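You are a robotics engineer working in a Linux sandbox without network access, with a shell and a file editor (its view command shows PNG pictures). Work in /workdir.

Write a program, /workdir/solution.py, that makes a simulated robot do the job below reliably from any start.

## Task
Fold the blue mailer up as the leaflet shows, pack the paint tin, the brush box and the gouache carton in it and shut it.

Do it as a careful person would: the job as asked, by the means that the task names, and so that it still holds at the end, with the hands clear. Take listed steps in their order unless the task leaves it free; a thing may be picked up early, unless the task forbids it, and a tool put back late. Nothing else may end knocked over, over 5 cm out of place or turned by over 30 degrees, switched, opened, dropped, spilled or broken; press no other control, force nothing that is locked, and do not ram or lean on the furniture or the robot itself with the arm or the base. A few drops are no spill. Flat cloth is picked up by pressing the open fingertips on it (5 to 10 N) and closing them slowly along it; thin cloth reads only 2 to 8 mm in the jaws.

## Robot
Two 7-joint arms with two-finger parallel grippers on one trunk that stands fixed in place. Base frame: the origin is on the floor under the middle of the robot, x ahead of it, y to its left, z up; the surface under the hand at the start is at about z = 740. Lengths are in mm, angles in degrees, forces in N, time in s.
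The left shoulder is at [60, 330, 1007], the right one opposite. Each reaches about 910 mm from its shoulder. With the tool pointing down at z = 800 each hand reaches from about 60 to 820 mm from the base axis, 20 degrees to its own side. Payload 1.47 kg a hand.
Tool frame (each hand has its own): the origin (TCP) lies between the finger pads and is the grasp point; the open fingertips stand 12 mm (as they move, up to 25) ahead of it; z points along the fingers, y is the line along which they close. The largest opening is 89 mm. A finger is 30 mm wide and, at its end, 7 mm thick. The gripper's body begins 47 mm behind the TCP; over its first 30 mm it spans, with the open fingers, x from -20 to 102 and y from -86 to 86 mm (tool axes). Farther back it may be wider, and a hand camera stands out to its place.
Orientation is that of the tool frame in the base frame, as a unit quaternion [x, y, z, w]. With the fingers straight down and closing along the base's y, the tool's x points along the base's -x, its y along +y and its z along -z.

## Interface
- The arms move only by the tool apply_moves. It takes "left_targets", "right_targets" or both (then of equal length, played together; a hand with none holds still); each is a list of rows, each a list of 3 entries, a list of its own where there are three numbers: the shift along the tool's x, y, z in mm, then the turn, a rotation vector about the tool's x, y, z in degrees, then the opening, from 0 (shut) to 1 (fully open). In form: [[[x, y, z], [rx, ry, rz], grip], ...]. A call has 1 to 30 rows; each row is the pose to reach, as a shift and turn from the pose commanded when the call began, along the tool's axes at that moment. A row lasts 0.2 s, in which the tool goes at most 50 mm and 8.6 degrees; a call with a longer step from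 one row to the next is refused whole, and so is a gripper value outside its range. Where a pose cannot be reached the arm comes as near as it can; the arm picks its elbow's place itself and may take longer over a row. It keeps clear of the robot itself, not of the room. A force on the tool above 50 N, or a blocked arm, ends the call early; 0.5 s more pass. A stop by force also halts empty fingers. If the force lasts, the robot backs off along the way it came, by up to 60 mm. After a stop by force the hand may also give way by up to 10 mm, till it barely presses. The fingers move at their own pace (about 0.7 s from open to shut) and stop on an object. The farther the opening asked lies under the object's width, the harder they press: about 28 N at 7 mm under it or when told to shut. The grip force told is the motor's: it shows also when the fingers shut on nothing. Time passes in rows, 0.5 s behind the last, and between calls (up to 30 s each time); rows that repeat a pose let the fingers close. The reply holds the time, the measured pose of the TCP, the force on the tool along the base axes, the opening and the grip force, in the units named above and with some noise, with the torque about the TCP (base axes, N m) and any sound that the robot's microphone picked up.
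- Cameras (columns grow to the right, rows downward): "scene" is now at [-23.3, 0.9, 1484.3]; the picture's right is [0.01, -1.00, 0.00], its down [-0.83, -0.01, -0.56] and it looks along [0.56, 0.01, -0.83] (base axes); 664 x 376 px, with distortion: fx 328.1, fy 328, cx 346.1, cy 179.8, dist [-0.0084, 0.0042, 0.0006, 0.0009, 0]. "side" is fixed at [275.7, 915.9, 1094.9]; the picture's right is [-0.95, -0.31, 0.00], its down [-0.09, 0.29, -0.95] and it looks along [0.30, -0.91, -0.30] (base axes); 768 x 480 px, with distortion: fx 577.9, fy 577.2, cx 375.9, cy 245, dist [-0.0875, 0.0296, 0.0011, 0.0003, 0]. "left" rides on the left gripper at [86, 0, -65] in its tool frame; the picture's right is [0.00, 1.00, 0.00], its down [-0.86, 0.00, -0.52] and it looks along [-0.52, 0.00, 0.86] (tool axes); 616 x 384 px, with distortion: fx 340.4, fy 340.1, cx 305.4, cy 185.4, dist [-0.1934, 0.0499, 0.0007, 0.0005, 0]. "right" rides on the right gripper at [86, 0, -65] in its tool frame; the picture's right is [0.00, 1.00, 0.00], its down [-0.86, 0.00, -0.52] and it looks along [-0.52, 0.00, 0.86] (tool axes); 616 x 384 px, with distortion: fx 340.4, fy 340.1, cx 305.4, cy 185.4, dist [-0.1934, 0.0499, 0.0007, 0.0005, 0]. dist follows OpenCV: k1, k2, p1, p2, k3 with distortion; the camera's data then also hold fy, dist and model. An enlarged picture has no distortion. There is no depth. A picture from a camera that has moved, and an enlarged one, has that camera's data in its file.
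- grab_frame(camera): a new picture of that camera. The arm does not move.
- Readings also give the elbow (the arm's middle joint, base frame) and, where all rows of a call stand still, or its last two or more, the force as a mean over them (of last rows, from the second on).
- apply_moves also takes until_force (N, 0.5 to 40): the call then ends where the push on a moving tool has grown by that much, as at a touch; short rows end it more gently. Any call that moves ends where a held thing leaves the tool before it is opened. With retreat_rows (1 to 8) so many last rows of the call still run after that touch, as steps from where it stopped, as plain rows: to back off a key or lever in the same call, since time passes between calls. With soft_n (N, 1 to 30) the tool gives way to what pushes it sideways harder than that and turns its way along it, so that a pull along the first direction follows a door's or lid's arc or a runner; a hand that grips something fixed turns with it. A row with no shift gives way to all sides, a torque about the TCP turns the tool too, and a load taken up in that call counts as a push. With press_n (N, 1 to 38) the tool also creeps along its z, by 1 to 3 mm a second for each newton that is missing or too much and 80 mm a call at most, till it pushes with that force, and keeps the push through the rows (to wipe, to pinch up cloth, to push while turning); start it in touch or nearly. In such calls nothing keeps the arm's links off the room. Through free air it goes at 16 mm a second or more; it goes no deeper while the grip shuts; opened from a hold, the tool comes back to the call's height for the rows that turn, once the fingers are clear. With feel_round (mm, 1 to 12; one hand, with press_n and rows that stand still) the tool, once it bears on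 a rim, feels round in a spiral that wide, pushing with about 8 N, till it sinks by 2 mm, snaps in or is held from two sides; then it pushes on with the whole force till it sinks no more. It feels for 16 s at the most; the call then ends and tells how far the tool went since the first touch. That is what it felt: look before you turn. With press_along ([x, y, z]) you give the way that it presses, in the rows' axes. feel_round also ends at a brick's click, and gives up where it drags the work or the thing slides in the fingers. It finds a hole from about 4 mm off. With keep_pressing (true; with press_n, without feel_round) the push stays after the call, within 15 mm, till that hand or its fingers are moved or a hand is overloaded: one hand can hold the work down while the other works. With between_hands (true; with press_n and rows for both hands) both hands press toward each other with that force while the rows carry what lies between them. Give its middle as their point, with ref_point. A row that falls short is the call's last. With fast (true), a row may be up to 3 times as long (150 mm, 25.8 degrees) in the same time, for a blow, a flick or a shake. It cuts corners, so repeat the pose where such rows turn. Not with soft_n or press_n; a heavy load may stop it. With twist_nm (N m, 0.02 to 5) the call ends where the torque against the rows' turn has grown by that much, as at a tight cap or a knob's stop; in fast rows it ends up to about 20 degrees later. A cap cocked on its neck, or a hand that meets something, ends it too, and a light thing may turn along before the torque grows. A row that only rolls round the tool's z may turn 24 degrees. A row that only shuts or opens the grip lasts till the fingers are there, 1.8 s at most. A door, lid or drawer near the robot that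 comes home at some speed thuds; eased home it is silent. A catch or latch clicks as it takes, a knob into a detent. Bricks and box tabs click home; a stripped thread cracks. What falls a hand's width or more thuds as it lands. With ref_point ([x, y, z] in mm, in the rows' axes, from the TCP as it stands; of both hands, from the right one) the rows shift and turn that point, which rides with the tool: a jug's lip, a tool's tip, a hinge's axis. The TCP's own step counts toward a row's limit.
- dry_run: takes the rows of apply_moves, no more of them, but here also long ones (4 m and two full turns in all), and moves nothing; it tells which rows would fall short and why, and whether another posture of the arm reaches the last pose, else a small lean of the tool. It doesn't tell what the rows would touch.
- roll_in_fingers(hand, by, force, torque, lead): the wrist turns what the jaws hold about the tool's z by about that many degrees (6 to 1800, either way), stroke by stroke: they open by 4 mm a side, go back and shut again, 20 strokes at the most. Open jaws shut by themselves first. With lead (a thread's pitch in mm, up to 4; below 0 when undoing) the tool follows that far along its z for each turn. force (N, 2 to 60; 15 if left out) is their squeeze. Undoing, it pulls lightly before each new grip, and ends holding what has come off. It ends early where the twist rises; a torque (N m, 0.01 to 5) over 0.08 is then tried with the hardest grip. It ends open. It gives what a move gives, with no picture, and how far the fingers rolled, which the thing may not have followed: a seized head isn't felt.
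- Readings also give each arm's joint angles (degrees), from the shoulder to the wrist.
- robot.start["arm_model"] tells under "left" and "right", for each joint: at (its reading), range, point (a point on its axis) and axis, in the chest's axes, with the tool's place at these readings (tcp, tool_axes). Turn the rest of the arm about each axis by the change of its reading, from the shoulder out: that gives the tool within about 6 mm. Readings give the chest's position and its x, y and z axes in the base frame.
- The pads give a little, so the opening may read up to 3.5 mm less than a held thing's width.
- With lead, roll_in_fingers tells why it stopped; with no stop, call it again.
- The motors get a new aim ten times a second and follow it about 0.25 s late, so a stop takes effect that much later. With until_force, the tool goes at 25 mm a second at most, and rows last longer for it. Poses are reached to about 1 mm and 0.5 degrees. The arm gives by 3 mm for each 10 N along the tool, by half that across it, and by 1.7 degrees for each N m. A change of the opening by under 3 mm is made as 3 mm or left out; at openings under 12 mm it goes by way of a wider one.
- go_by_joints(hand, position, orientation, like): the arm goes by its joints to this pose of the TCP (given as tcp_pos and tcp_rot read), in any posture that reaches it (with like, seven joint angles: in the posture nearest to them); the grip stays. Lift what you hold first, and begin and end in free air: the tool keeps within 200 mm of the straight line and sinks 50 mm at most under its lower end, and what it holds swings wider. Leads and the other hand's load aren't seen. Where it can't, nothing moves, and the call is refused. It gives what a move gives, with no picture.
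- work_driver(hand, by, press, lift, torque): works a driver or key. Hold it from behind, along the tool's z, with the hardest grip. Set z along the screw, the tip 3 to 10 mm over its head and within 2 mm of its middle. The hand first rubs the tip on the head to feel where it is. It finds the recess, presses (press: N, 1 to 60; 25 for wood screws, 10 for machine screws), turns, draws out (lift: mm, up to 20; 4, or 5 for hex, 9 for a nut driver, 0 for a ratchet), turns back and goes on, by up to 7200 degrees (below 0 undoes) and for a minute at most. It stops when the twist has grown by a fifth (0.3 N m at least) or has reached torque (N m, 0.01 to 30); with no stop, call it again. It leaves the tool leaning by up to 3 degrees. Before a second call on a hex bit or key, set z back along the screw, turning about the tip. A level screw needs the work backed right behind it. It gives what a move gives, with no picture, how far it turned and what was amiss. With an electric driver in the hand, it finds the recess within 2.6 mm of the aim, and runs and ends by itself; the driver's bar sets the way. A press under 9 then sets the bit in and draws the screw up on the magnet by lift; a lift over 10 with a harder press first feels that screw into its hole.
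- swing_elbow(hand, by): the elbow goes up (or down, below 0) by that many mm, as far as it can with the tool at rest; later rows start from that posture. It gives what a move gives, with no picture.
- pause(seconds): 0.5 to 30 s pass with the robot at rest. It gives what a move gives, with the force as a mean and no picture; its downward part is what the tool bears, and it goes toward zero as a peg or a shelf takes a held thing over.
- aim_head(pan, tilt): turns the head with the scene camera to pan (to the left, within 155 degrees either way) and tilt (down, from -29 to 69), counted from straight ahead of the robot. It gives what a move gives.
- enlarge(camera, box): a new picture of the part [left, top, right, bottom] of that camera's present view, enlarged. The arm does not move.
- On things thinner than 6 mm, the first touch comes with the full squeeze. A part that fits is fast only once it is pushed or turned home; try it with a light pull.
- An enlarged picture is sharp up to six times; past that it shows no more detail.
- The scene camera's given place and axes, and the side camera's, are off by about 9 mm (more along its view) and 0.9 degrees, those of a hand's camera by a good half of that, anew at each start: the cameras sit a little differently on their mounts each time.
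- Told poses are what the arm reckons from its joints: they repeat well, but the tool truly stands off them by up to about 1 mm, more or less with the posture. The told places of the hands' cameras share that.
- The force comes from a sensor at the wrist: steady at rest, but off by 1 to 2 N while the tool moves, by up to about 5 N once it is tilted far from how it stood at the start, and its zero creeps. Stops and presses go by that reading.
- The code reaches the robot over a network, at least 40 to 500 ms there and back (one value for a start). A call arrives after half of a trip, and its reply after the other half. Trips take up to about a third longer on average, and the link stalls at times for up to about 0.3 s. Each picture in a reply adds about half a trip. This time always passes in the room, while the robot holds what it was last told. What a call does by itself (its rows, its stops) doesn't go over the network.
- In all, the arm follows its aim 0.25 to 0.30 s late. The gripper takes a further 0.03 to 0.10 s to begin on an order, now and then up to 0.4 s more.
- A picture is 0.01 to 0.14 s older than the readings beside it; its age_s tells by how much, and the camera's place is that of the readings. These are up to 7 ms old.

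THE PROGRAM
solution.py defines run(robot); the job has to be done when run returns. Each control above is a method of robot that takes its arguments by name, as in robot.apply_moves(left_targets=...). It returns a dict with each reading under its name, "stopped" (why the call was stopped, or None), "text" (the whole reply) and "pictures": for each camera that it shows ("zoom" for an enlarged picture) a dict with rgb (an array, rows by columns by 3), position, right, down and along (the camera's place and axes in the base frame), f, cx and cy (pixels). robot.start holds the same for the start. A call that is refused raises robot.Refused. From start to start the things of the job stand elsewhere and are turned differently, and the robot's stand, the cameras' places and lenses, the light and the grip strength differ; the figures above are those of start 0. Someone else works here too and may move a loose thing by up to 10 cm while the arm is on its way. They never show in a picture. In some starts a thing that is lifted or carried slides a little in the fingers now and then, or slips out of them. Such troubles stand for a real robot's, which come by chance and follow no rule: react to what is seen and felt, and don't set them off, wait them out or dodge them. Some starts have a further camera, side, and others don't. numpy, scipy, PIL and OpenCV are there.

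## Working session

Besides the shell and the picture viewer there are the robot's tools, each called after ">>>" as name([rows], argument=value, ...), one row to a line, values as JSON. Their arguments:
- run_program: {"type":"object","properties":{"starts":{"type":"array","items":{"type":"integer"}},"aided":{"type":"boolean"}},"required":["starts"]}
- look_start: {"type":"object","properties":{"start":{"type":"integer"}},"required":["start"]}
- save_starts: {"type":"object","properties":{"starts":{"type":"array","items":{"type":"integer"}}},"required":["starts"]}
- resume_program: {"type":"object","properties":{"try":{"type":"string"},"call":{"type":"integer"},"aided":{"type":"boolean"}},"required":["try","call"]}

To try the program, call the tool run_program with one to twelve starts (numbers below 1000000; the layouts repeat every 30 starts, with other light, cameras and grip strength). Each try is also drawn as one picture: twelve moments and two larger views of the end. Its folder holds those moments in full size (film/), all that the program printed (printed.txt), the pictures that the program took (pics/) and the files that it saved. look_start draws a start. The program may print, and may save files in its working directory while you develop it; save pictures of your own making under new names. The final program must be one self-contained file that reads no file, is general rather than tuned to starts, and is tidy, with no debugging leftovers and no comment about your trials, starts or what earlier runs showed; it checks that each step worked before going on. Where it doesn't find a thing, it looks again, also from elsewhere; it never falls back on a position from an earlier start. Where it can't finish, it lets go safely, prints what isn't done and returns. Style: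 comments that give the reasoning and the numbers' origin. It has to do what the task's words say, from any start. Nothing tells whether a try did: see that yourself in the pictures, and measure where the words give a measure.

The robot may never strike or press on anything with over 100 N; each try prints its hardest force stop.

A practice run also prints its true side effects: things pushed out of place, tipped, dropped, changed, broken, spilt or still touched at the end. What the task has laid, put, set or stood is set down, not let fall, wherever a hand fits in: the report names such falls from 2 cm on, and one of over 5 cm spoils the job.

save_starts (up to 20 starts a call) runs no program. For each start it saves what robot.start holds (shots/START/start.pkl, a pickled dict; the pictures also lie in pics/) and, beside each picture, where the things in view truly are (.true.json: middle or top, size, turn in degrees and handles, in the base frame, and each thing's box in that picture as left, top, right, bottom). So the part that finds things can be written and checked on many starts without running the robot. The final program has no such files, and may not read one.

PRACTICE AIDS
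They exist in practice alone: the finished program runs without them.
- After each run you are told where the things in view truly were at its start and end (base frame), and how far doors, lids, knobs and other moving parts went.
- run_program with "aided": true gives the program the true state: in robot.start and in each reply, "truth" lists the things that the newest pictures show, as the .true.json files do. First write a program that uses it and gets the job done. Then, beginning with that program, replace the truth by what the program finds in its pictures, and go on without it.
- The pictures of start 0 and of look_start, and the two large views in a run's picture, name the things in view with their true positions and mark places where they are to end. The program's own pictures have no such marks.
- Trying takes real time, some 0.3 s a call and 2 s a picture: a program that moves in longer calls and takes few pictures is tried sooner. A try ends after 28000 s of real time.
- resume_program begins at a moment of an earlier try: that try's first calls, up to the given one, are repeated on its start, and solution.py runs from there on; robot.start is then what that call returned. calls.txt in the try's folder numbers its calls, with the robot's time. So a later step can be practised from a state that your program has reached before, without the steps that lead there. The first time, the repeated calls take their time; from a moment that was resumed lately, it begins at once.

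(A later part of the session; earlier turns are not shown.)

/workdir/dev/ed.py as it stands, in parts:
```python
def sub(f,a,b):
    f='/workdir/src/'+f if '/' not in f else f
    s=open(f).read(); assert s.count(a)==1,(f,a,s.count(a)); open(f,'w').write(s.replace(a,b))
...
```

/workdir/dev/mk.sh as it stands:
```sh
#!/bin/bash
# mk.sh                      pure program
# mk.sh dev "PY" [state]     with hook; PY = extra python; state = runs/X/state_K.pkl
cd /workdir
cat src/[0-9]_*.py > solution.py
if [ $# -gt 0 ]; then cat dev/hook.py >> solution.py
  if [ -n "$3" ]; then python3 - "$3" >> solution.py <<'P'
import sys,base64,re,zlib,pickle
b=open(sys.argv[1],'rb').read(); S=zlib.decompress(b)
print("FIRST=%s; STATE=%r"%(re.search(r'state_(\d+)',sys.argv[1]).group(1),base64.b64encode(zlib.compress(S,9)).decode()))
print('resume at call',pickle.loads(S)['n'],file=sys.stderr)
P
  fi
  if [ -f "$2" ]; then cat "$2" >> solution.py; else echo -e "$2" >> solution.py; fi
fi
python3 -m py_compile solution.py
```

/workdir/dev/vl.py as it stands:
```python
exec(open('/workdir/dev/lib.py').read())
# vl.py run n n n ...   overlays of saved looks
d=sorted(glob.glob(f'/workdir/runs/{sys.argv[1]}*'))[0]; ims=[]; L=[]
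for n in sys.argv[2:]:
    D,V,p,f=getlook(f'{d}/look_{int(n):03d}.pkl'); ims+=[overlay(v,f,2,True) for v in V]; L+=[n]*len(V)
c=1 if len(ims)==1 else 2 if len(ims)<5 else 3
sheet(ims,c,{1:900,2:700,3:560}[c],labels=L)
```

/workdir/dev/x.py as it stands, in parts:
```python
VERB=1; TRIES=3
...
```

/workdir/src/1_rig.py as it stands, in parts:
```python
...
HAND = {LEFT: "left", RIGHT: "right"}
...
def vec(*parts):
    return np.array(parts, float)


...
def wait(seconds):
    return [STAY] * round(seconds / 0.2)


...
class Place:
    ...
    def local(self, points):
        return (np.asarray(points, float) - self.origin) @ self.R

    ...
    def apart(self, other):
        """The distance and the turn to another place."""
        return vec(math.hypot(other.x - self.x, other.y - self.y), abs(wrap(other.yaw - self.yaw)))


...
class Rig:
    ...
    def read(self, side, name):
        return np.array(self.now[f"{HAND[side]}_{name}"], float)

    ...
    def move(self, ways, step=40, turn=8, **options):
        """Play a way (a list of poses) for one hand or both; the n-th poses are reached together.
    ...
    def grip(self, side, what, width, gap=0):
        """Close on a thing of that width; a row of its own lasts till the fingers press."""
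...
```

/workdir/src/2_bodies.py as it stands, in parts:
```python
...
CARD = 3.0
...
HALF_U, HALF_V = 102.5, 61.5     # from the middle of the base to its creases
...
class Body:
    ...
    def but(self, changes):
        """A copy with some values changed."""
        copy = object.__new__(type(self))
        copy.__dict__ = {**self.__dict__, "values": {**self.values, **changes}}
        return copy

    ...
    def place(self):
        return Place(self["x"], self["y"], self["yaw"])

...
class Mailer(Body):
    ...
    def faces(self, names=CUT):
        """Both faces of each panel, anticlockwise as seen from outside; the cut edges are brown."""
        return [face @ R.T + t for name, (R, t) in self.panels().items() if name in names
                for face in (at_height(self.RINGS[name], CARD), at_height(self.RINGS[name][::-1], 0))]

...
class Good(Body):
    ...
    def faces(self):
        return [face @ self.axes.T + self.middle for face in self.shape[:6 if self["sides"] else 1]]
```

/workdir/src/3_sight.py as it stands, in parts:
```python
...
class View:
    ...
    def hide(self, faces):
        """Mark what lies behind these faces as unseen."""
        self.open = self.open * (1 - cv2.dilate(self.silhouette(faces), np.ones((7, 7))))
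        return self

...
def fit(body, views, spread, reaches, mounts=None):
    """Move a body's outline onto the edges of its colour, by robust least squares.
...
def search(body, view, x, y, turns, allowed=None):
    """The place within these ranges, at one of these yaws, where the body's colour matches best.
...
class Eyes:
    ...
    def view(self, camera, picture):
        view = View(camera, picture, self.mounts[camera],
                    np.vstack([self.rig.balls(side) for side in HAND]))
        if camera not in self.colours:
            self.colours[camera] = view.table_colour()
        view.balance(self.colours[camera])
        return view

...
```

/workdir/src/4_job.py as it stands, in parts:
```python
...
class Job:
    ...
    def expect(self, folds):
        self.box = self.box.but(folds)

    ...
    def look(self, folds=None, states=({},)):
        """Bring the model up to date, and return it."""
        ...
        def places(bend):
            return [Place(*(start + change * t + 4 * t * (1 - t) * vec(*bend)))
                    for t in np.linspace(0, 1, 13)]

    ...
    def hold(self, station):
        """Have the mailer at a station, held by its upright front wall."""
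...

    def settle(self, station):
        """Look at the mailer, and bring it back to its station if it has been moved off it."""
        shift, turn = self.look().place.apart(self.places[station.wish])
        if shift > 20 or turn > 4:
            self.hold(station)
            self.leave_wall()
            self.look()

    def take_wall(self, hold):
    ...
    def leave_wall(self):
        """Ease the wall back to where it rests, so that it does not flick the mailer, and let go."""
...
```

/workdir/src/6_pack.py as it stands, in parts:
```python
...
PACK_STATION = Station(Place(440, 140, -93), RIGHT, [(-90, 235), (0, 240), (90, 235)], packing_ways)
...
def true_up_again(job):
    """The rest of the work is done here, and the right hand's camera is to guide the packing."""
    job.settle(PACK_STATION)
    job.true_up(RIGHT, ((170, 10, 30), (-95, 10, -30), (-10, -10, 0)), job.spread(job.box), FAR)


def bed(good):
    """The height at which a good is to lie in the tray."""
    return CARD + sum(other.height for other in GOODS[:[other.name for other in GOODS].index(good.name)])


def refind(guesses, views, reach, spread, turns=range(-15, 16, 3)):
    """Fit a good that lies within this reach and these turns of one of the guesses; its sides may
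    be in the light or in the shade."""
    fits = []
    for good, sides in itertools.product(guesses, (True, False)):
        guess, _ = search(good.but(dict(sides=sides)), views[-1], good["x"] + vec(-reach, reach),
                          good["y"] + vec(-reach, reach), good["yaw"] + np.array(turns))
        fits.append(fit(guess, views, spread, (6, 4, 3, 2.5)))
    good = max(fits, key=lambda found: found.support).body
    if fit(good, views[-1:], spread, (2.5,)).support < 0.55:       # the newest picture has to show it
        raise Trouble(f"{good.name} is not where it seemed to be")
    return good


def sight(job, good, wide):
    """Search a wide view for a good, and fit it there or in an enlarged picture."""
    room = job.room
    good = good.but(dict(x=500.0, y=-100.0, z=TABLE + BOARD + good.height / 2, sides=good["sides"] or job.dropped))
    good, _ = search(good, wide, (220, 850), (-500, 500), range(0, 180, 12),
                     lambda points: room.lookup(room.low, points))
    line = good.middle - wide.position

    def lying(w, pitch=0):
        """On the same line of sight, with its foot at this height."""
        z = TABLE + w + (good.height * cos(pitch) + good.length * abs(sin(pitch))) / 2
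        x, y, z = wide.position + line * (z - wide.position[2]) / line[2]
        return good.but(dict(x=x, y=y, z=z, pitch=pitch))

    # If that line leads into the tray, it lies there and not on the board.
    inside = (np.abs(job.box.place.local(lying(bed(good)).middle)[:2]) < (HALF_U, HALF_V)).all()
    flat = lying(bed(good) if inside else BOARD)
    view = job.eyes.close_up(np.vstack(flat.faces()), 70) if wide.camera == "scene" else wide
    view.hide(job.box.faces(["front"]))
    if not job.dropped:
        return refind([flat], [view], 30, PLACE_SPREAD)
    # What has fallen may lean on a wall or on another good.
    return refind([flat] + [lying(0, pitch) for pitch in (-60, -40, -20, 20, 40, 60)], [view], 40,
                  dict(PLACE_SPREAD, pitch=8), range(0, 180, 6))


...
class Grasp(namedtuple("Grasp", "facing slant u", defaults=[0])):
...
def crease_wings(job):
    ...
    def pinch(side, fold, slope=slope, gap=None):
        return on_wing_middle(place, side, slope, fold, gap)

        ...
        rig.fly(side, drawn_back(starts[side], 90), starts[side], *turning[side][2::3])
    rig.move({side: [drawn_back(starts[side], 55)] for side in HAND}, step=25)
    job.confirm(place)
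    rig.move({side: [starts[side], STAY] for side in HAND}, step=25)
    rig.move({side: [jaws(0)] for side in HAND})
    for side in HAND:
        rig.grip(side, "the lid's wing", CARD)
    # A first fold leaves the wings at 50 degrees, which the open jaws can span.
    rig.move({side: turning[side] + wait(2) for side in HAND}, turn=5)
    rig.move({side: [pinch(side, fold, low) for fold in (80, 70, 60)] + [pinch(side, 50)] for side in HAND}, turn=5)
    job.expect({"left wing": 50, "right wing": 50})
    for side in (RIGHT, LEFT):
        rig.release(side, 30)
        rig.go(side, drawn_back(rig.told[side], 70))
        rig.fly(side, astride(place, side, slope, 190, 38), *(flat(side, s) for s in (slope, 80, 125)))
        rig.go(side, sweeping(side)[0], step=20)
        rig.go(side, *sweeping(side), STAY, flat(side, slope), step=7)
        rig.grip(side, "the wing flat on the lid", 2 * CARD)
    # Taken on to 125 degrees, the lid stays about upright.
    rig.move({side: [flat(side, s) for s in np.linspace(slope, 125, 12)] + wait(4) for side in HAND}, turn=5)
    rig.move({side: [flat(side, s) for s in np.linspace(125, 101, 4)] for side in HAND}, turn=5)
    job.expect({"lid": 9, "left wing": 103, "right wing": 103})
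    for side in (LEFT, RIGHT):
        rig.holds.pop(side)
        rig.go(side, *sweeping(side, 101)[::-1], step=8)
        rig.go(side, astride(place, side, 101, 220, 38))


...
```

View /workdir/view/m.png

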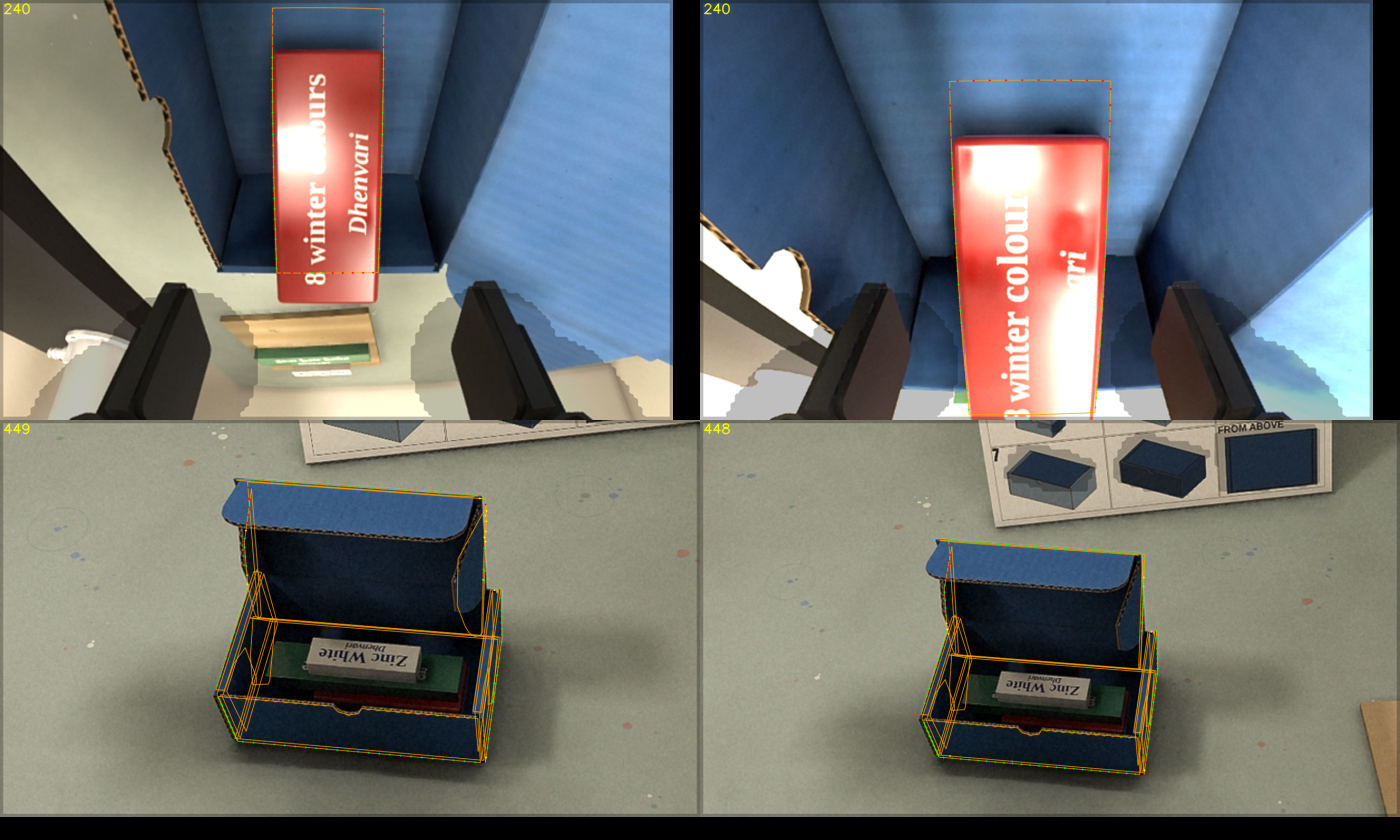

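```bash
cd /workdir; export OMP_NUM_THREADS=1; python3 - <<'E'
exec(open('dev/ed.py').read())
sub('6_pack.py','''        guess, _ = search(good.but(dict(sides=sides)), views[-1], good["x"] + vec(-reach, reach),
                          good["y"] + vec(-reach, reach), good["yaw"] + np.array(turns))
        fits.append(fit(guess, views, spread, (6, 4, 3, 2.5)))
''','''        good = good.but(dict(sides=sides))
        moved, _ = search(good, views[-1], good["x"] + vec(-reach, reach), good["y"] + vec(-reach, reach),
                          good["yaw"] + np.array(turns))
        fits += [fit(guess, views, spread, (6, 4, 3, 2.5)) for guess in (moved, good)]
''')
sub('6_pack.py','''    inside = (np.abs(job.box.place.local(lying(bed(good)).middle)[:2]) < (HALF_U, HALF_V)).all()
''','''    inside = (np.abs(place.local(lying(bed(good)).middle)[:2]) < (HALF_U, HALF_V)).all()
''')
sub('6_pack.py','''    room = job.room
    good = good.but(dict(x=500.0''','''    room, place = job.room, job.box.place
    good = good.but(dict(x=500.0''')
sub('6_pack.py','''    view.hide(job.box.faces(["front"]))
''','''    view.hide(job.box.faces(["front"] + ["right outer wall"] * (inside and wide.camera == "right")))
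''')
sub('4_job.py','''    def settle(self, station):
        """Look at the mailer, and bring it back to its station if it has been moved off it."""
        shift, turn = self.look().place.apart(self.places[station.wish])
        if shift > 20 or turn > 4:
            self.hold(station)
            self.leave_wall()
            self.look()
''','''    def settle(self, station, folds=None, states=({},)):
        """Look at the mailer, and bring it back to its station if it has been moved off it."""
        shift, turn = self.look(folds, states).place.apart(self.places[station.wish])
        if shift > 20 or turn > 4:
            self.hold(station)
            self.leave_wall()
            self.look(folds)
        return self.box
''')
sub('6_pack.py','''    job.settle(PACK_STATION)
    box = job.look({"lid": 8, "flap": 12}, ({"flap": 0}, {"flap": 60}))
''','''    box = job.settle(PACK_STATION, {"lid": 8, "flap": 12}, ({"flap": 0}, {"flap": 60}))
''')
sub('6_pack.py','''    job.settle(PACK_STATION)
    states = [{}] + [{"lid": lid, "left wing": 103, "right wing": 103} for lid in (-50, 9) if job.failures]
    box = job.look({"lid": 8, "left wing": 30, "right wing": 30}, states)
''','''    box = job.settle(PACK_STATION, {"lid": 8, "left wing": 20, "right wing": 20})
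''')
sub('6_pack.py','''    job.settle(PACK_STATION)
    box = job.look({"lid": 8, "flap": 8}, [{}] + [{"lid": lid} for lid in (9, 35, 60, 85) if job.failures])
''','''    box = job.settle(PACK_STATION, {"lid": 8, "flap": 8}, [{"lid": lid} for lid in (9, 35, 60, 85)])
''')
sub('6_pack.py','''    rig.move({side: turning[side] + wait(2) for side in HAND}, turn=5)
    rig.move({side: [pinch(side, fold, low) for fold in (80, 70, 60)] + [pinch(side, 50)] for side in HAND}, turn=5)
    job.expect({"left wing": 50, "right wing": 50})
''','''    job.expect({"left wing": 50, "right wing": 50})
    rig.move({side: turning[side] + wait(2) for side in HAND}, turn=5)
    rig.move({side: [pinch(side, fold, low) for fold in (80, 70, 60)] + [pinch(side, 50)] for side in HAND}, turn=5)
''')
sub('6_pack.py','''        rig.grip(side, "the wing flat on the lid", 2 * CARD)
    # Taken on to 125 degrees, the lid stays about upright.
''','''        job.expect({f"{HAND[side]} wing": 103})
        rig.grip(side, "the wing flat on the lid", 2 * CARD)
    # Taken on to 125 degrees, the lid stays about upright.
    job.expect({"lid": 9})
''')
sub('6_pack.py','''    job.expect({"lid": 9, "left wing": 103, "right wing": 103})
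''','')
E
grep -n "def fold_wings" -A16 src/6_pack.py; cat >> dev/x.py <<'E'
CUTS={('crease_wings',0,40,5):(4,9),('shut_lid',0,6,8):(1,3),('shut_lid',1,6,8):(1,9),('shut_lid',2,4,8):(1,2)}
STEPS=STEPS[-2:]; VERB=0
E
ls runs/094_start46/state*; dev/mk.sh dev dev/x.py runs/094_start46/state_6.pkl
```

```text
343:def fold_wings(job):
344-    """Leave the lid upright and its wings square, so that they pass between goods and walls."""
345-    box = job.settle(PACK_STATION, {"lid": 8, "left wing": 20, "right wing": 20})
346-    if box.slope < 75 or min(wings_of(box)) < 78:
347-        crease_wings(job)
348-    if max(wings_of(job.box)) > 95:
349-        spread_wings(job)
350-    for side in HAND:
351-        job.rig.park(side)
352-    if min(wings_of(job.look({"lid": 8, "flap": 8, "left wing": 12, "right wing": 12}))) < 78:
353-        raise Trouble("a wing would not clear its side wall")
354-
355-
356-def shut_lid(job):
357-    """Bring the lid down with one finger on it and one on the flap, which steers the flap inside."""
358-    rig = job.rig
359-    box = job.settle(PACK_STATION, {"lid": 8, "flap": 8}, [{"lid": lid} for lid in (9, 35, 60, 85)])
runs/094_start46/state_1.pkl
runs/094_start46/state_2.pkl
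runs/094_start46/state_3.pkl
runs/094_start46/state_4.pkl
runs/094_start46/state_5.pkl
runs/094_start46/state_6.pklresume at call 385
```

>>> resume_program(try="094_start46", call=385, aided=true)

```text
start 46: the program ran to its end; ended at 1148 s after 138 calls; force stops 0; side effects: kit white was dropped, not set down; gouache carton was let fall 9 cm into its place; picture: runs/095_start46/film.png
truly, at the start (base frame, mm): blue mailer middle [452.0, 117.0, 741.0], turned -150.0 degrees; paint tin middle [398.0, -225.0, 757.0], turned 7.0 degrees; blue mailer inside top [454.0, 113.0, 743.0], turned -150.0 degrees; brush box middle [407.0, -302.0, 757.0], turned 7.0 degrees; gouache carton middle [415.0, -369.0, 757.0], turned 7.0 degrees; goods board middle [406.0, -294.0, 744.0], turned 7.0 degrees; blue mailer right outer wall middle [332.0, 48.0, 741.0], turned to 0.0 degrees (shut 90.0, open 0.0); blue mailer right back ear middle [388.0, -29.0, 741.0], turned to 0.0 degrees (shut 90.0, open 0.0); blue mailer right wall top middle [299.0, 30.0, 741.0], turned to 0.0 degrees (shut 90.0, open 0.0); blue mailer back wall middle [500.0, 33.0, 741.0], turned to -0.0 degrees (shut 90.0, open 0.0); blue mailer right inner wall middle [267.0, 11.0, 741.0], turned to 0.0 degrees (shut 90.0, open 0.0); blue mailer right front ear middle [295.0, 136.0, 741.0], turned to -0.0 degrees (shut 90.0, open 0.0); blue mailer front wall middle [405.0, 200.0, 741.0], turned to 0.0 degrees (shut 90.0, open 0.0); blue mailer right lid wing middle [444.0, -107.0, 741.0], turned to 0.0 degrees (shut 90.0, open 0.0); blue mailer lid middle [546.0, -49.0, 741.0], turned to 0.0 degrees (shut 90.0, open 0.0); blue mailer left back ear middle [610.0, 98.0,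 741.0], turned to 0.0 degrees (shut 90.0, open 0.0)
truly, at the end (base frame, mm): blue mailer middle [455.0, 142.0, 741.0], turned -94.0 degrees; paint tin middle [454.0, 124.0, 751.0], turned 86.0 degrees; brush box middle [456.0, 144.0, 767.0], turned 86.0 degrees; gouache carton middle [453.0, -11.0, 748.0], turned 87.0 degrees; goods board middle [406.0, -294.0, 744.0], turned 7.0 degrees; blue mailer left wall top middle [462.0, 242.0, 810.0], turned to 92.7 degrees (shut 90.0, open 0.0); blue mailer left front ear middle [428.0, 245.0, 775.0], turned to 89.5 degrees (shut 90.0, open 0.0); blue mailer left outer wall middle [463.0, 245.0, 776.0], turned to 89.6 degrees (shut 90.0, open 0.0); blue mailer left lid wing middle [463.0, 234.0, 782.0], turned to 89.2 degrees (shut 90.0, open 0.0); blue mailer left inner wall middle [462.0, 238.0, 776.0], turned to 86.7 degrees (shut 90.0, open 0.0); blue mailer lid middle [455.0, 142.0, 808.0], turned to 91.1 degrees (shut 90.0, open 0.0); blue mailer front wall middle [393.0, 147.0, 776.0], turned to 89.3 degrees (shut 90.0, open 0.0); blue mailer tuck flap middle [396.0, 147.0, 775.0], turned to 88.5 degrees (shut 90.0, open 0.0); blue mailer right wall top middle [447.0, 42.0, 811.0], turned to 87.1 degrees (shut 90.0, open 0.0)
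truly, parts that move: blue mailer right outer wall turns from 90 (shut) to 0 (open) degrees: 0 at the start, 0 to 89.6 on the way, 89.6 at the end; blue mailer right back ear turns from 90 (shut) to 0 (open) degrees: 0 at the start, 0 to 89.6 on the way, 89.5 at the end; blue mailer right wall top turns from 90 (shut) to 0 (open) degrees: 0 at the start, 0 to 87.8 on the way, 87.1 at the end; blue mailer back wall turns from 90 (shut) to 0 (open) degrees: -0 at the start, -0 to 91.1 on the way, 91.1 at the end; blue mailer right inner wall turns from 90 (shut) to 0 (open) degrees: 0 at the start, 0 to 92.3 on the way, 92.3 at the end; blue mailer right front ear turns from 90 (shut) to 0 (open) degrees: -0 at the start, -0 to 89.5 on the way, 89.5 at the end; blue mailer front wall turns from 90 (shut) to 0 (open) degrees: 0 at the start, 0 to 89.9 on the way, 89.3 at the end; blue mailer right lid wing turns from 90 (shut) to 0 (open) degrees: 0 at the start, -1.8 to 172 on the way, 89.2 at the end
   at call 414 BW=90 FW=90 LBE=90 LFE=90 LIW=87 LLW=172 LOW=90 LWT=93 RBE=90 RFE=90 RIW=92 RLW=172 ROW=90 RWT=87 TF=70 lid=13
Trouble in folding the lid's wings: cut.
   at call 448 BW=90 FW=90 LBE=90 LFE=90 LIW=87 LLW=88 LOW=90 LWT=93 RBE=90 RFE=90 RIW=92 RLW=88 ROW=90 RWT=87 TF=102 lid=44
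Trouble in shutting the lid: cut.
   at call 470 BW=91 FW=90 LBE=90 LFE=90 LIW=87 LLW=89 LOW=90 LWT=93 RBE=90 RFE=90 RIW=92 RLW=89 ROW=90 RWT=87 TF=120 lid=61
Trouble in shutting the lid: cut.
   at call 494 BW=91 FW=90 LBE=90 LFE=90 LIW=87 LLW=89 LOW=90 LWT=93 RBE=90 RFE=90 RIW=92 RLW=89 ROW=90 RWT=87 TF=100 lid=77
Trouble in shutting the lid: cut.
The mailer is folded, packed and shut.
BW=91 FW=89 LBE=90 LFE=90 LIW=87 LLW=89 LOW=90 LWT=93 RBE=90 RFE=90 RIW=92 RLW=89 ROW=90 RWT=87 TF=88 lid=91
```

```bash
cd /workdir; export OMP_NUM_THREADS=1; python3 dev/vl.py 095 $(ls runs/095_start46 | grep look_ | sed 's/look_//;s/.pkl//' | head -1)
```

```text
(no output)
```

View /workdir/view/m.png

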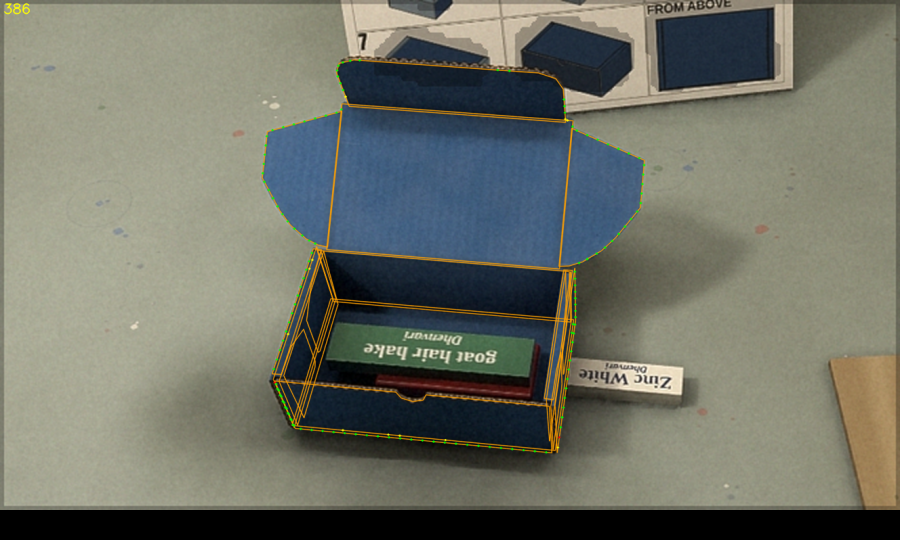

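```bash
cd /workdir; export OMP_NUM_THREADS=1; dev/mk.sh dev "VERB=0; TRIES=4"
```

```text
(no output)
```

>>> run_program(starts=[60,61,62,63,64,65,66,67,68,69,70,71], aided=true)

```text
start 60: the program crashed; ended at 480 s after 238 calls; force stops 0; side effects: none; picture: runs/096_start60/film.png
truly, at the start (base frame, mm): blue mailer middle [510.0, 226.0, 741.0], turned -120.0 degrees; paint tin middle [546.0, -226.0, 757.0], turned -57.0 degrees; blue mailer inside top [514.0, 224.0, 743.0], turned -120.0 degrees; brush box middle [480.0, -268.0, 757.0], turned -57.0 degrees; gouache carton middle [424.0, -304.0, 757.0], turned -57.0 degrees; blue mailer right outer wall middle [441.0, 107.0, 741.0], turned to 0.0 degrees (shut 90.0, open 0.0); blue mailer right wall top middle [422.0, 74.0, 741.0], turned to 0.0 degrees (shut 90.0, open 0.0); blue mailer right inner wall middle [404.0, 42.0, 741.0], turned to 0.0 degrees (shut 90.0, open 0.0); blue mailer right front ear middle [365.0, 163.0, 741.0], turned to -0.0 degrees (shut 90.0, open 0.0); blue mailer right back ear middle [529.0, 69.0, 741.0], turned to 0.0 degrees (shut 90.0, open 0.0); goods board middle [487.0, -264.0, 744.0], turned -57.0 degrees; blue mailer front wall middle [427.0, 274.0, 741.0], turned to 0.0 degrees (shut 90.0, open 0.0); blue mailer back wall middle [594.0, 178.0, 741.0], turned to -0.0 degrees (shut 90.0, open 0.0); blue mailer right lid wing middle [617.0, 29.0, 741.0], turned to 0.0 degrees (shut 90.0, open 0.0); blue mailer lid middle [675.0, 131.0, 741.0], turned to -0.0 degrees (shut 90.0, open 0.0); blue mailer left outer wall middle [579.0, 346.0, 741.0], turned to 0.0 degrees (shut 90.0, open 0.0)
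truly, at the end (base frame, mm): blue mailer middle [456.0, 141.0, 741.0], turned -93.0 degrees; paint tin middle [546.0, -226.0, 757.0], turned -57.0 degrees; blue mailer inside top [460.0, 141.0, 743.0], turned -93.0 degrees; brush box middle [480.0, -268.0, 757.0], turned -57.0 degrees; gouache carton middle [424.0, -304.0, 757.0], turned -57.0 degrees; goods board middle [487.0, -264.0, 744.0], turned -57.0 degrees; blue mailer left wall top middle [461.0, 241.0, 810.0], turned to 92.1 degrees (shut 90.0, open 0.0); blue mailer left lid wing middle [576.0, 253.0, 842.0], turned to -1.8 degrees (shut 90.0, open 0.0); blue mailer left front ear middle [427.0, 243.0, 775.0], turned to 89.5 degrees (shut 90.0, open 0.0); blue mailer left outer wall middle [461.0, 245.0, 776.0], turned to 89.6 degrees (shut 90.0, open 0.0); blue mailer left inner wall middle [461.0, 238.0, 776.0], turned to 87.3 degrees (shut 90.0, open 0.0); blue mailer left back ear middle [496.0, 239.0, 775.0], turned to 89.5 degrees (shut 90.0, open 0.0); blue mailer right lid wing middle [563.0, 18.0, 843.0], turned to 0.0 degrees (shut 90.0, open 0.0); blue mailer right wall top middle [451.0, 41.0, 811.0], turned to 87.8 degrees (shut 90.0, open 0.0); blue mailer front wall middle [395.0, 145.0, 776.0], turned to 90.0 degrees (shut 90.0, open 0.0); blue mailer lid middle [569.0, 135.0, 842.0], turned to -56.9 degrees (shut 90.0, open 0.0)
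truly, parts that move: blue mailer right outer wall turns from 90 (shut) to 0 (open) degrees: 0 at the start, 0 to 90.3 on the way, 89.6 at the end; blue mailer right wall top turns from 90 (shut) to 0 (open) degrees: 0 at the start, 0 to 88.4 on the way, 87.8 at the end; blue mailer right inner wall turns from 90 (shut) to 0 (open) degrees: 0 at the start, 0 to 116.7 on the way, 91.6 at the end; blue mailer right front ear turns from 90 (shut) to 0 (open) degrees: -0 at the start, -0 to 139.3 on the way, 89.5 at the end; blue mailer right back ear turns from 90 (shut) to 0 (open) degrees: 0 at the start, -19.6 to 136.9 on the way, 89.5 at the end; blue mailer front wall turns from 90 (shut) to 0 (open) degrees: 0 at the start, 0 to 103.9 on the way, 90 at the end; blue mailer back wall turns from 90 (shut) to 0 (open) degrees: -0 at the start, -0 to 96.3 on the way, 89 at the end; blue mailer right lid wing turns from 90 (shut) to 0 (open) degrees: 0 at the start, 0 to 0.1 on the way, 0 at the end
   WALL 2 -67
Traceback (most recent call last):
  File "solution.py", line 2218, in run
    _run(r); print(angles())
    ~~~~^^^
  File "solution.py", line 2110, in run
    step(job)
    ~~~~^^^^^
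  File "solution.py", line 2212, in f
    try: step(job)
         ~~~~^^^^^
  File "solution.py", line 1862, in pack
    found, place = find(job, good), job.box.place
                   ~~~~^^^^^^^^^^^
  File "solution.py", line 1790, in find
    return sight(job, good, wide)
  File "solution.py", line 1779, in sight
    view.hide(job.box.faces(["front"] + ["right outer wall"] * (inside and wide.camera == "right")))
                                        ~~~~~~~~~~~~~~~~~~~~~^~~~~~~~~~~~~~~~~~~~~~~~~~~~~~~~~~~~~
TypeError: can't multiply sequence by non-int of type 'numpy.bool'

start 61: the program crashed; ended at 504 s after 253 calls; force stops 0; side effects: none; picture: runs/096_start61/film.png
truly, at the start (base frame, mm): blue mailer middle [410.0, 220.0, 741.0], turned -149.0 degrees; paint tin middle [503.0, -342.0, 757.0], turned -174.0 degrees; blue mailer inside top [412.0, 217.0, 743.0], turned -149.0 degrees; brush box middle [495.0, -264.0, 757.0], turned -174.0 degrees; gouache carton middle [489.0, -198.0, 757.0], turned -174.0 degrees; blue mailer back wall middle [460.0, 138.0, 741.0], turned to -0.0 degrees (shut 90.0, open 0.0); blue mailer front wall middle [361.0, 302.0, 741.0], turned to 0.0 degrees (shut 90.0, open 0.0); blue mailer right outer wall middle [292.0, 149.0, 741.0], turned to -0.0 degrees (shut 90.0, open 0.0); blue mailer right back ear middle [350.0, 73.0, 741.0], turned to 0.0 degrees (shut 90.0, open 0.0); blue mailer left outer wall middle [529.0, 291.0, 741.0], turned to 0.0 degrees (shut 90.0, open 0.0); blue mailer left back ear middle [568.0, 205.0, 741.0], turned to 0.0 degrees (shut 90.0, open 0.0); blue mailer lid middle [508.0, 57.0, 741.0], turned to 0.0 degrees (shut 90.0, open 0.0); blue mailer right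 wall top middle [260.0, 130.0, 741.0], turned to 0.0 degrees (shut 90.0, open 0.0); blue mailer right front ear middle [252.0, 236.0, 741.0], turned to -0.0 degrees (shut 90.0, open 0.0); blue mailer left front ear middle [471.0, 367.0, 741.0], turned to -0.0 degrees (shut 90.0, open 0.0); blue mailer left wall top middle [561.0, 311.0, 741.0], turned to 0.0 degrees (shut 90.0, open 0.0)
truly, at the end (base frame, mm): blue mailer middle [456.0, 141.0, 741.0], turned -93.0 degrees; paint tin middle [503.0, -342.0, 757.0], turned -174.0 degrees; blue mailer inside top [460.0, 140.0, 743.0], turned -93.0 degrees; brush box middle [495.0, -264.0, 757.0], turned -174.0 degrees; gouache carton middle [489.0, -198.0, 757.0], turned -174.0 degrees; goods board middle [496.0, -272.0, 744.0], turned -174.0 degrees; blue mailer left wall top middle [462.0, 241.0, 810.0], turned to 93.0 degrees (shut 90.0, open 0.0); blue mailer left lid wing middle [577.0, 252.0, 843.0], turned to -2.0 degrees (shut 90.0, open 0.0); blue mailer left front ear middle [428.0, 242.0, 775.0], turned to 89.5 degrees (shut 90.0, open 0.0); blue mailer left outer wall middle [462.0, 244.0, 776.0], turned to 89.6 degrees (shut 90.0, open 0.0); blue mailer left inner wall middle [462.0, 237.0, 776.0], turned to 86.4 degrees (shut 90.0, open 0.0); blue mailer left back ear middle [496.0, 239.0, 775.0], turned to 89.5 degrees (shut 90.0, open 0.0); blue mailer right lid wing middle [563.0, 17.0, 843.0], turned to 0.1 degrees (shut 90.0, open 0.0); blue mailer right wall top middle [451.0, 40.0, 811.0], turned to 88.0 degrees (shut 90.0, open 0.0); blue mailer front wall middle [395.0, 144.0, 776.0], turned to 89.8 degrees (shut 90.0, open 0.0); blue mailer lid middle [569.0, 134.0, 843.0], turned to -56.1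 degrees (shut 90.0, open 0.0)
truly, parts that move: blue mailer back wall turns from 90 (shut) to 0 (open) degrees: -0 at the start, -0 to 89.3 on the way, 88.9 at the end; blue mailer front wall turns from 90 (shut) to 0 (open) degrees: 0 at the start, 0 to 108.9 on the way, 89.8 at the end; blue mailer right outer wall turns from 90 (shut) to 0 (open) degrees: -0 at the start, -0 to 90.4 on the way, 89.6 at the end; blue mailer right back ear turns from 90 (shut) to 0 (open) degrees: 0 at the start, -10.6 to 138.6 on the way, 89.5 at the end; blue mailer left outer wall turns from 90 (shut) to 0 (open) degrees: 0 at the start, -0.1 to 90.2 on the way, 89.6 at the end; blue mailer left back ear turns from 90 (shut) to 0 (open) degrees: 0 at the start, -26.3 to 139.5 on the way, 89.5 at the end; blue mailer lid turns from 90 (shut) to 0 (open) degrees: 0 at the start, -93.6 to 28.2 on the way, -56.1 at the end; blue mailer right wall top turns from 90 (shut) to 0 (open) degrees: 0 at the start, 0 to 90.4 on the way, 88 at the end
   WALL 2 -57
   at call 131 BW=80 FW=88 LBE=81 LFE=80 LLW=-2 RBE=81 RFE=81 lid=-9
Trouble in folding in the right ears: an ear still stands out.
Traceback (most recent call last):
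  File "solution.py", line 2218, in run
    _run(r); print(angles())
    ~~~~^^^
  File "solution.py", line 2110, in run
    step(job)
    ~~~~^^^^^
  File "solution.py", line 2212, in f
    try: step(job)
         ~~~~^^^^^
  File "solution.py", line 1862, in pack
    found, place = find(job, good), job.box.place
                   ~~~~^^^^^^^^^^^
  File "solution.py", line 1790, in find
    return sight(job, good, wide)
  File "solution.py", line 1779, in sight
    view.hide(job.box.faces(["front"] + ["right outer wall"] * (inside and wide.camera == "right")))
                                        ~~~~~~~~~~~~~~~~~~~~~^~~~~~~~~~~~~~~~~~~~~~~~~~~~~~~~~~~~~
TypeError: can't multiply sequence by non-int of type 'numpy.bool'

start 62: the program crashed; ended at 470 s after 210 calls; force stops 0; side effects: none; picture: runs/096_start62/film.png
truly, at the start (base frame, mm): blue mailer middle [402.0, 117.0, 741.0], turned -103.0 degrees; paint tin middle [336.0, -410.0, 757.0], turned 132.0 degrees; blue mailer inside top [406.0, 116.0, 743.0], turned -103.0 degrees; brush box middle [394.0, -358.0, 757.0], turned 132.0 degrees; gouache carton middle [444.0, -314.0, 757.0], turned 132.0 degrees; goods board middle [388.0, -363.0, 744.0], turned 132.0 degrees; blue mailer right outer wall middle [372.0, -18.0, 741.0], turned to 0.0 degrees (shut 90.0, open 0.0); blue mailer right wall top middle [363.0, -55.0, 741.0], turned to 0.0 degrees (shut 90.0, open 0.0); blue mailer right back ear middle [466.0, -28.0, 741.0], turned to 0.0 degrees (shut 90.0, open 0.0); blue mailer right front ear middle [282.0, 13.0, 741.0], turned to -0.0 degrees (shut 90.0, open 0.0); blue mailer back wall middle [496.0, 96.0, 741.0], turned to -0.0 degrees (shut 90.0, open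 0.0); blue mailer front wall middle [308.0, 138.0, 741.0], turned to 0.0 degrees (shut 90.0, open 0.0); blue mailer right inner wall middle [355.0, -91.0, 741.0], turned to 0.0 degrees (shut 90.0, open 0.0); blue mailer right lid wing middle [562.0, -40.0, 741.0], turned to 0.0 degrees (shut 90.0, open 0.0); blue mailer lid middle [588.0, 75.0, 741.0], turned to -0.0 degrees (shut 90.0, open 0.0); blue mailer left outer wall middle [432.0, 251.0, 741.0], turned to 0.0 degrees (shut 90.0, open 0.0)
truly, at the end (base frame, mm): blue mailer middle [456.0, 140.0, 741.0], turned -93.0 degrees; paint tin middle [336.0, -410.0, 757.0], turned 132.0 degrees; blue mailer inside top [460.0, 139.0, 743.0], turned -93.0 degrees; brush box middle [394.0, -358.0, 757.0], turned 132.0 degrees; gouache carton middle [444.0, -314.0, 757.0], turned 132.0 degrees; goods board middle [388.0, -363.0, 744.0], turned 132.0 degrees; blue mailer left wall top middle [461.0, 240.0, 810.0], turned to 90.7 degrees (shut 90.0, open 0.0); blue mailer left lid wing middle [576.0, 251.0, 842.0], turned to -1.3 degrees (shut 90.0, open 0.0); blue mailer left front ear middle [427.0, 241.0, 775.0], turned to 89.5 degrees (shut 90.0, open 0.0); blue mailer left outer wall middle [461.0, 243.0, 776.0], turned to 89.6 degrees (shut 90.0, open 0.0); blue mailer left inner wall middle [461.0, 236.0, 776.0], turned to 88.7 degrees (shut 90.0, open 0.0); blue mailer left back ear middle [495.0, 238.0, 775.0], turned to 89.5 degrees (shut 90.0, open 0.0); blue mailer right lid wing middle [564.0, 16.0, 842.0], turned to 0.0 degrees (shut 90.0, open 0.0); yellow painting smock middle [689.0, 682.0, 772.0], its own corners (two of the hem, then the upper outer ends) [[684.0, 761.0, 741.0], [694.0, 689.0, 741.0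], [591.0, 633.0, 741.0], [766.0, 737.0, 741.0]], the middle of its top edge [667.0, 599.0, 745.0], 20% lying open; blue mailer right wall top middle [451.0, 39.0, 811.0], turned to 88.8 degrees (shut 90.0, open 0.0); blue mailer front wall middle [394.0, 143.0, 776.0], turned to 89.8 degrees (shut 90.0, open 0.0)
truly, parts that move: blue mailer right outer wall turns from 90 (shut) to 0 (open) degrees: 0 at the start, 0 to 90.4 on the way, 89.6 at the end; blue mailer right wall top turns from 90 (shut) to 0 (open) degrees: 0 at the start, 0 to 89.3 on the way, 88.8 at the end; blue mailer right back ear turns from 90 (shut) to 0 (open) degrees: 0 at the start, -30 to 140.2 on the way, 89.5 at the end; blue mailer right front ear turns from 90 (shut) to 0 (open) degrees: -0 at the start, -0.1 to 138.4 on the way, 89.5 at the end; blue mailer back wall turns from 90 (shut) to 0 (open) degrees: -0 at the start, -0 to 93.8 on the way, 88.9 at the end; blue mailer front wall turns from 90 (shut) to 0 (open) degrees: 0 at the start, 0 to 106.5 on the way, 89.8 at the end; blue mailer right inner wall turns from 90 (shut) to 0 (open) degrees: 0 at the start, 0 to 111.2 on the way, 90.6 at the end; blue mailer right lid wing turns from 90 (shut) to 0 (open) degrees: 0 at the start, 0 to 0.1 on the way, 0 at the end
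Traceback (most recent call last):
  File "solution.py", line 2218, in run
    _run(r); print(angles())
    ~~~~^^^
  File "solution.py", line 2110, in run
    step(job)
    ~~~~^^^^^
  File "solution.py", line 2212, in f
    try: step(job)
         ~~~~^^^^^
  File "solution.py", line 1862, in pack
    found, place = find(job, good), job.box.place
                   ~~~~^^^^^^^^^^^
  File "solution.py", line 1790, in find
    return sight(job, good, wide)
  File "solution.py", line 1779, in sight
    view.hide(job.box.faces(["front"] + ["right outer wall"] * (inside and wide.camera == "right")))
                                        ~~~~~~~~~~~~~~~~~~~~~^~~~~~~~~~~~~~~~~~~~~~~~~~~~~~~~~~~~~
TypeError: can't multiply sequence by non-int of type 'numpy.bool'

start 63: the program crashed; ended at 428 s after 210 calls; force stops 0; side effects: none; picture: runs/096_start63/film.png
truly, at the start (base frame, mm): blue mailer middle [581.0, 255.0, 741.0], turned -71.0 degrees; paint tin middle [638.0, -282.0, 757.0], turned 142.0 degrees; blue mailer inside top [585.0, 256.0, 743.0], turned -71.0 degrees; brush box middle [686.0, -221.0, 757.0], turned 142.0 degrees; gouache carton middle [727.0, -168.0, 757.0], turned 142.0 degrees; blue mailer front wall middle [491.0, 224.0, 741.0], turned to 0.0 degrees (shut 90.0, open 0.0); blue mailer left front ear middle [451.0, 345.0, 741.0], turned to -0.0 degrees (shut 90.0, open 0.0); blue mailer left outer wall middle [537.0, 385.0, 741.0], turned to 0.0 degrees (shut 90.0, open 0.0); blue mailer back wall middle [672.0, 286.0, 741.0], turned to -0.0 degrees (shut 90.0, open 0.0); blue mailer left wall top middle [525.0, 421.0, 741.0], turned to 0.0 degrees (shut 90.0, open 0.0); blue mailer right front ear middle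 [533.0, 103.0, 741.0], turned to -0.0 degrees (shut 90.0, open 0.0); blue mailer left back ear middle [630.0, 406.0, 741.0], turned to 0.0 degrees (shut 90.0, open 0.0); blue mailer right outer wall middle [626.0, 124.0, 741.0], turned to 0.0 degrees (shut 90.0, open 0.0); blue mailer left inner wall middle [512.0, 456.0, 741.0], turned to 0.0 degrees (shut 90.0, open 0.0); blue mailer right wall top middle [638.0, 88.0, 741.0], turned to 0.0 degrees (shut 90.0, open 0.0); blue mailer right back ear middle [712.0, 165.0, 741.0], turned to 0.0 degrees (shut 90.0, open 0.0)
truly, at the end (base frame, mm): blue mailer middle [456.0, 139.0, 741.0], turned -93.0 degrees; paint tin middle [638.0, -282.0, 757.0], turned 142.0 degrees; blue mailer inside top [460.0, 139.0, 743.0], turned -93.0 degrees; brush box middle [686.0, -221.0, 757.0], turned 142.0 degrees; gouache carton middle [727.0, -168.0, 757.0], turned 142.0 degrees; blue mailer left wall top middle [462.0, 239.0, 810.0], turned to 91.8 degrees (shut 90.0, open 0.0); blue mailer left lid wing middle [576.0, 251.0, 843.0], turned to -0.7 degrees (shut 90.0, open 0.0); blue mailer left front ear middle [428.0, 241.0, 775.0], turned to 89.5 degrees (shut 90.0, open 0.0); blue mailer left outer wall middle [462.0, 243.0, 776.0], turned to 89.6 degrees (shut 90.0, open 0.0); blue mailer left inner wall middle [461.0, 235.0, 776.0], turned to 87.6 degrees (shut 90.0, open 0.0); blue mailer left back ear middle [496.0, 237.0, 775.0], turned to 89.5 degrees (shut 90.0, open 0.0); goods board middle [681.0, -227.0, 744.0], turned 142.0 degrees; blue mailer right lid wing middle [563.0, 15.0, 844.0], turned to 0.0 degrees (shut 90.0, open 0.0); blue mailer right wall top middle [451.0, 39.0, 811.0], turned to 89.3 degrees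 (shut 90.0, open 0.0); blue mailer front wall middle [395.0, 142.0, 776.0], turned to 89.8 degrees (shut 90.0, open 0.0); blue mailer lid middle [569.0, 133.0, 843.0], turned to -55.8 degrees (shut 90.0, open 0.0)
truly, parts that move: blue mailer front wall turns from 90 (shut) to 0 (open) degrees: 0 at the start, 0 to 106.9 on the way, 89.8 at the end; blue mailer left front ear turns from 90 (shut) to 0 (open) degrees: -0 at the start, -0 to 137.7 on the way, 89.5 at the end; blue mailer left outer wall turns from 90 (shut) to 0 (open) degrees: 0 at the start, 0 to 90 on the way, 89.6 at the end; blue mailer back wall turns from 90 (shut) to 0 (open) degrees: -0 at the start, -0 to 89.8 on the way, 89 at the end; blue mailer left wall top turns from 90 (shut) to 0 (open) degrees: 0 at the start, 0 to 98.1 on the way, 91.8 at the end; blue mailer right front ear turns from 90 (shut) to 0 (open) degrees: -0 at the start, -0.1 to 137.2 on the way, 89.5 at the end; blue mailer left back ear turns from 90 (shut) to 0 (open) degrees: 0 at the start, -70.6 to 141.3 on the way, 89.5 at the end; blue mailer right outer wall turns from 90 (shut) to 0 (open) degrees: 0 at the start, 0 to 90.3 on the way, 89.6 at the end
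   WALL 2 -16
Traceback (most recent call last):
  File "solution.py", line 2218, in run
    _run(r); print(angles())
    ~~~~^^^
  File "solution.py", line 2110, in run
    step(job)
    ~~~~^^^^^
  File "solution.py", line 2212, in f
    try: step(job)
         ~~~~^^^^^
  File "solution.py", line 1862, in pack
    found, place = find(job, good), job.box.place
                   ~~~~^^^^^^^^^^^
  File "solution.py", line 1790, in find
    return sight(job, good, wide)
  File "solution.py", line 1779, in sight
    view.hide(job.box.faces(["front"] + ["right outer wall"] * (inside and wide.camera == "right")))
                                        ~~~~~~~~~~~~~~~~~~~~~^~~~~~~~~~~~~~~~~~~~~~~~~~~~~~~~~~~~~
TypeError: can't multiply sequence by non-int of type 'numpy.bool'

start 64: the program crashed; ended at 502 s after 212 calls; force stops 0; side effects: none; picture: runs/096_start64/film.png
truly, at the start (base frame, mm): blue mailer middle [595.0, 258.0, 741.0], turned -88.0 degrees; paint tin middle [517.0, -137.0, 757.0], turned 2.0 degrees; blue mailer inside top [599.0, 258.0, 743.0], turned -88.0 degrees; brush box middle [520.0, -214.0, 757.0], turned 2.0 degrees; gouache carton middle [523.0, -281.0, 757.0], turned 2.0 degrees; goods board middle [520.0, -206.0, 744.0], turned 2.0 degrees; blue mailer front wall middle [499.0, 255.0, 741.0], turned to 0.0 degrees (shut 90.0, open 0.0); blue mailer right front ear middle [505.0, 128.0, 741.0], turned to -0.0 degrees (shut 90.0, open 0.0); blue mailer right inner wall middle [602.0, 45.0, 741.0], turned to 0.0 degrees (shut 90.0, open 0.0); blue mailer left front ear middle [496.0, 383.0, 741.0], turned to -0.0 degrees (shut 90.0, open 0.0); blue mailer right wall top middle [601.0, 82.0, 741.0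], turned to 0.0 degrees (shut 90.0, open 0.0); blue mailer right outer wall middle [599.0, 120.0, 741.0], turned to 0.0 degrees (shut 90.0, open 0.0); blue mailer left outer wall middle [591.0, 396.0, 741.0], turned to 0.0 degrees (shut 90.0, open 0.0); blue mailer left wall top middle [589.0, 434.0, 741.0], turned to 0.0 degrees (shut 90.0, open 0.0); blue mailer back wall middle [691.0, 261.0, 741.0], turned to -0.0 degrees (shut 90.0, open 0.0)
truly, at the end (base frame, mm): blue mailer middle [456.0, 139.0, 741.0], turned -93.0 degrees; paint tin middle [517.0, -137.0, 757.0], turned 2.0 degrees; blue mailer inside top [460.0, 139.0, 743.0], turned -93.0 degrees; brush box middle [520.0, -214.0, 757.0], turned 2.0 degrees; gouache carton middle [523.0, -281.0, 757.0], turned 2.0 degrees; goods board middle [520.0, -206.0, 744.0], turned 2.0 degrees; blue mailer left wall top middle [462.0, 239.0, 810.0], turned to 92.2 degrees (shut 90.0, open 0.0); blue mailer left lid wing middle [577.0, 251.0, 842.0], turned to -1.4 degrees (shut 90.0, open 0.0); blue mailer left front ear middle [428.0, 241.0, 775.0], turned to 89.5 degrees (shut 90.0, open 0.0); blue mailer left outer wall middle [462.0, 243.0, 776.0], turned to 89.6 degrees (shut 90.0, open 0.0); blue mailer left inner wall middle [461.0, 235.0, 776.0], turned to 87.2 degrees (shut 90.0, open 0.0); blue mailer left back ear middle [496.0, 237.0, 775.0], turned to 89.5 degrees (shut 90.0, open 0.0); blue mailer right lid wing middle [563.0, 15.0, 843.0], turned to 0.0 degrees (shut 90.0, open 0.0); blue mailer right wall top middle [451.0, 39.0, 811.0], turned to 87.0 degrees (shut 90.0, open 0.0); blue mailer front wall middle [395.0, 143.0, 776.0], turned to 89.9 degrees (shut 90.0, open 0.0); blue mailer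 lid middle [569.0, 133.0, 843.0], turned to -56.6 degrees (shut 90.0, open 0.0)
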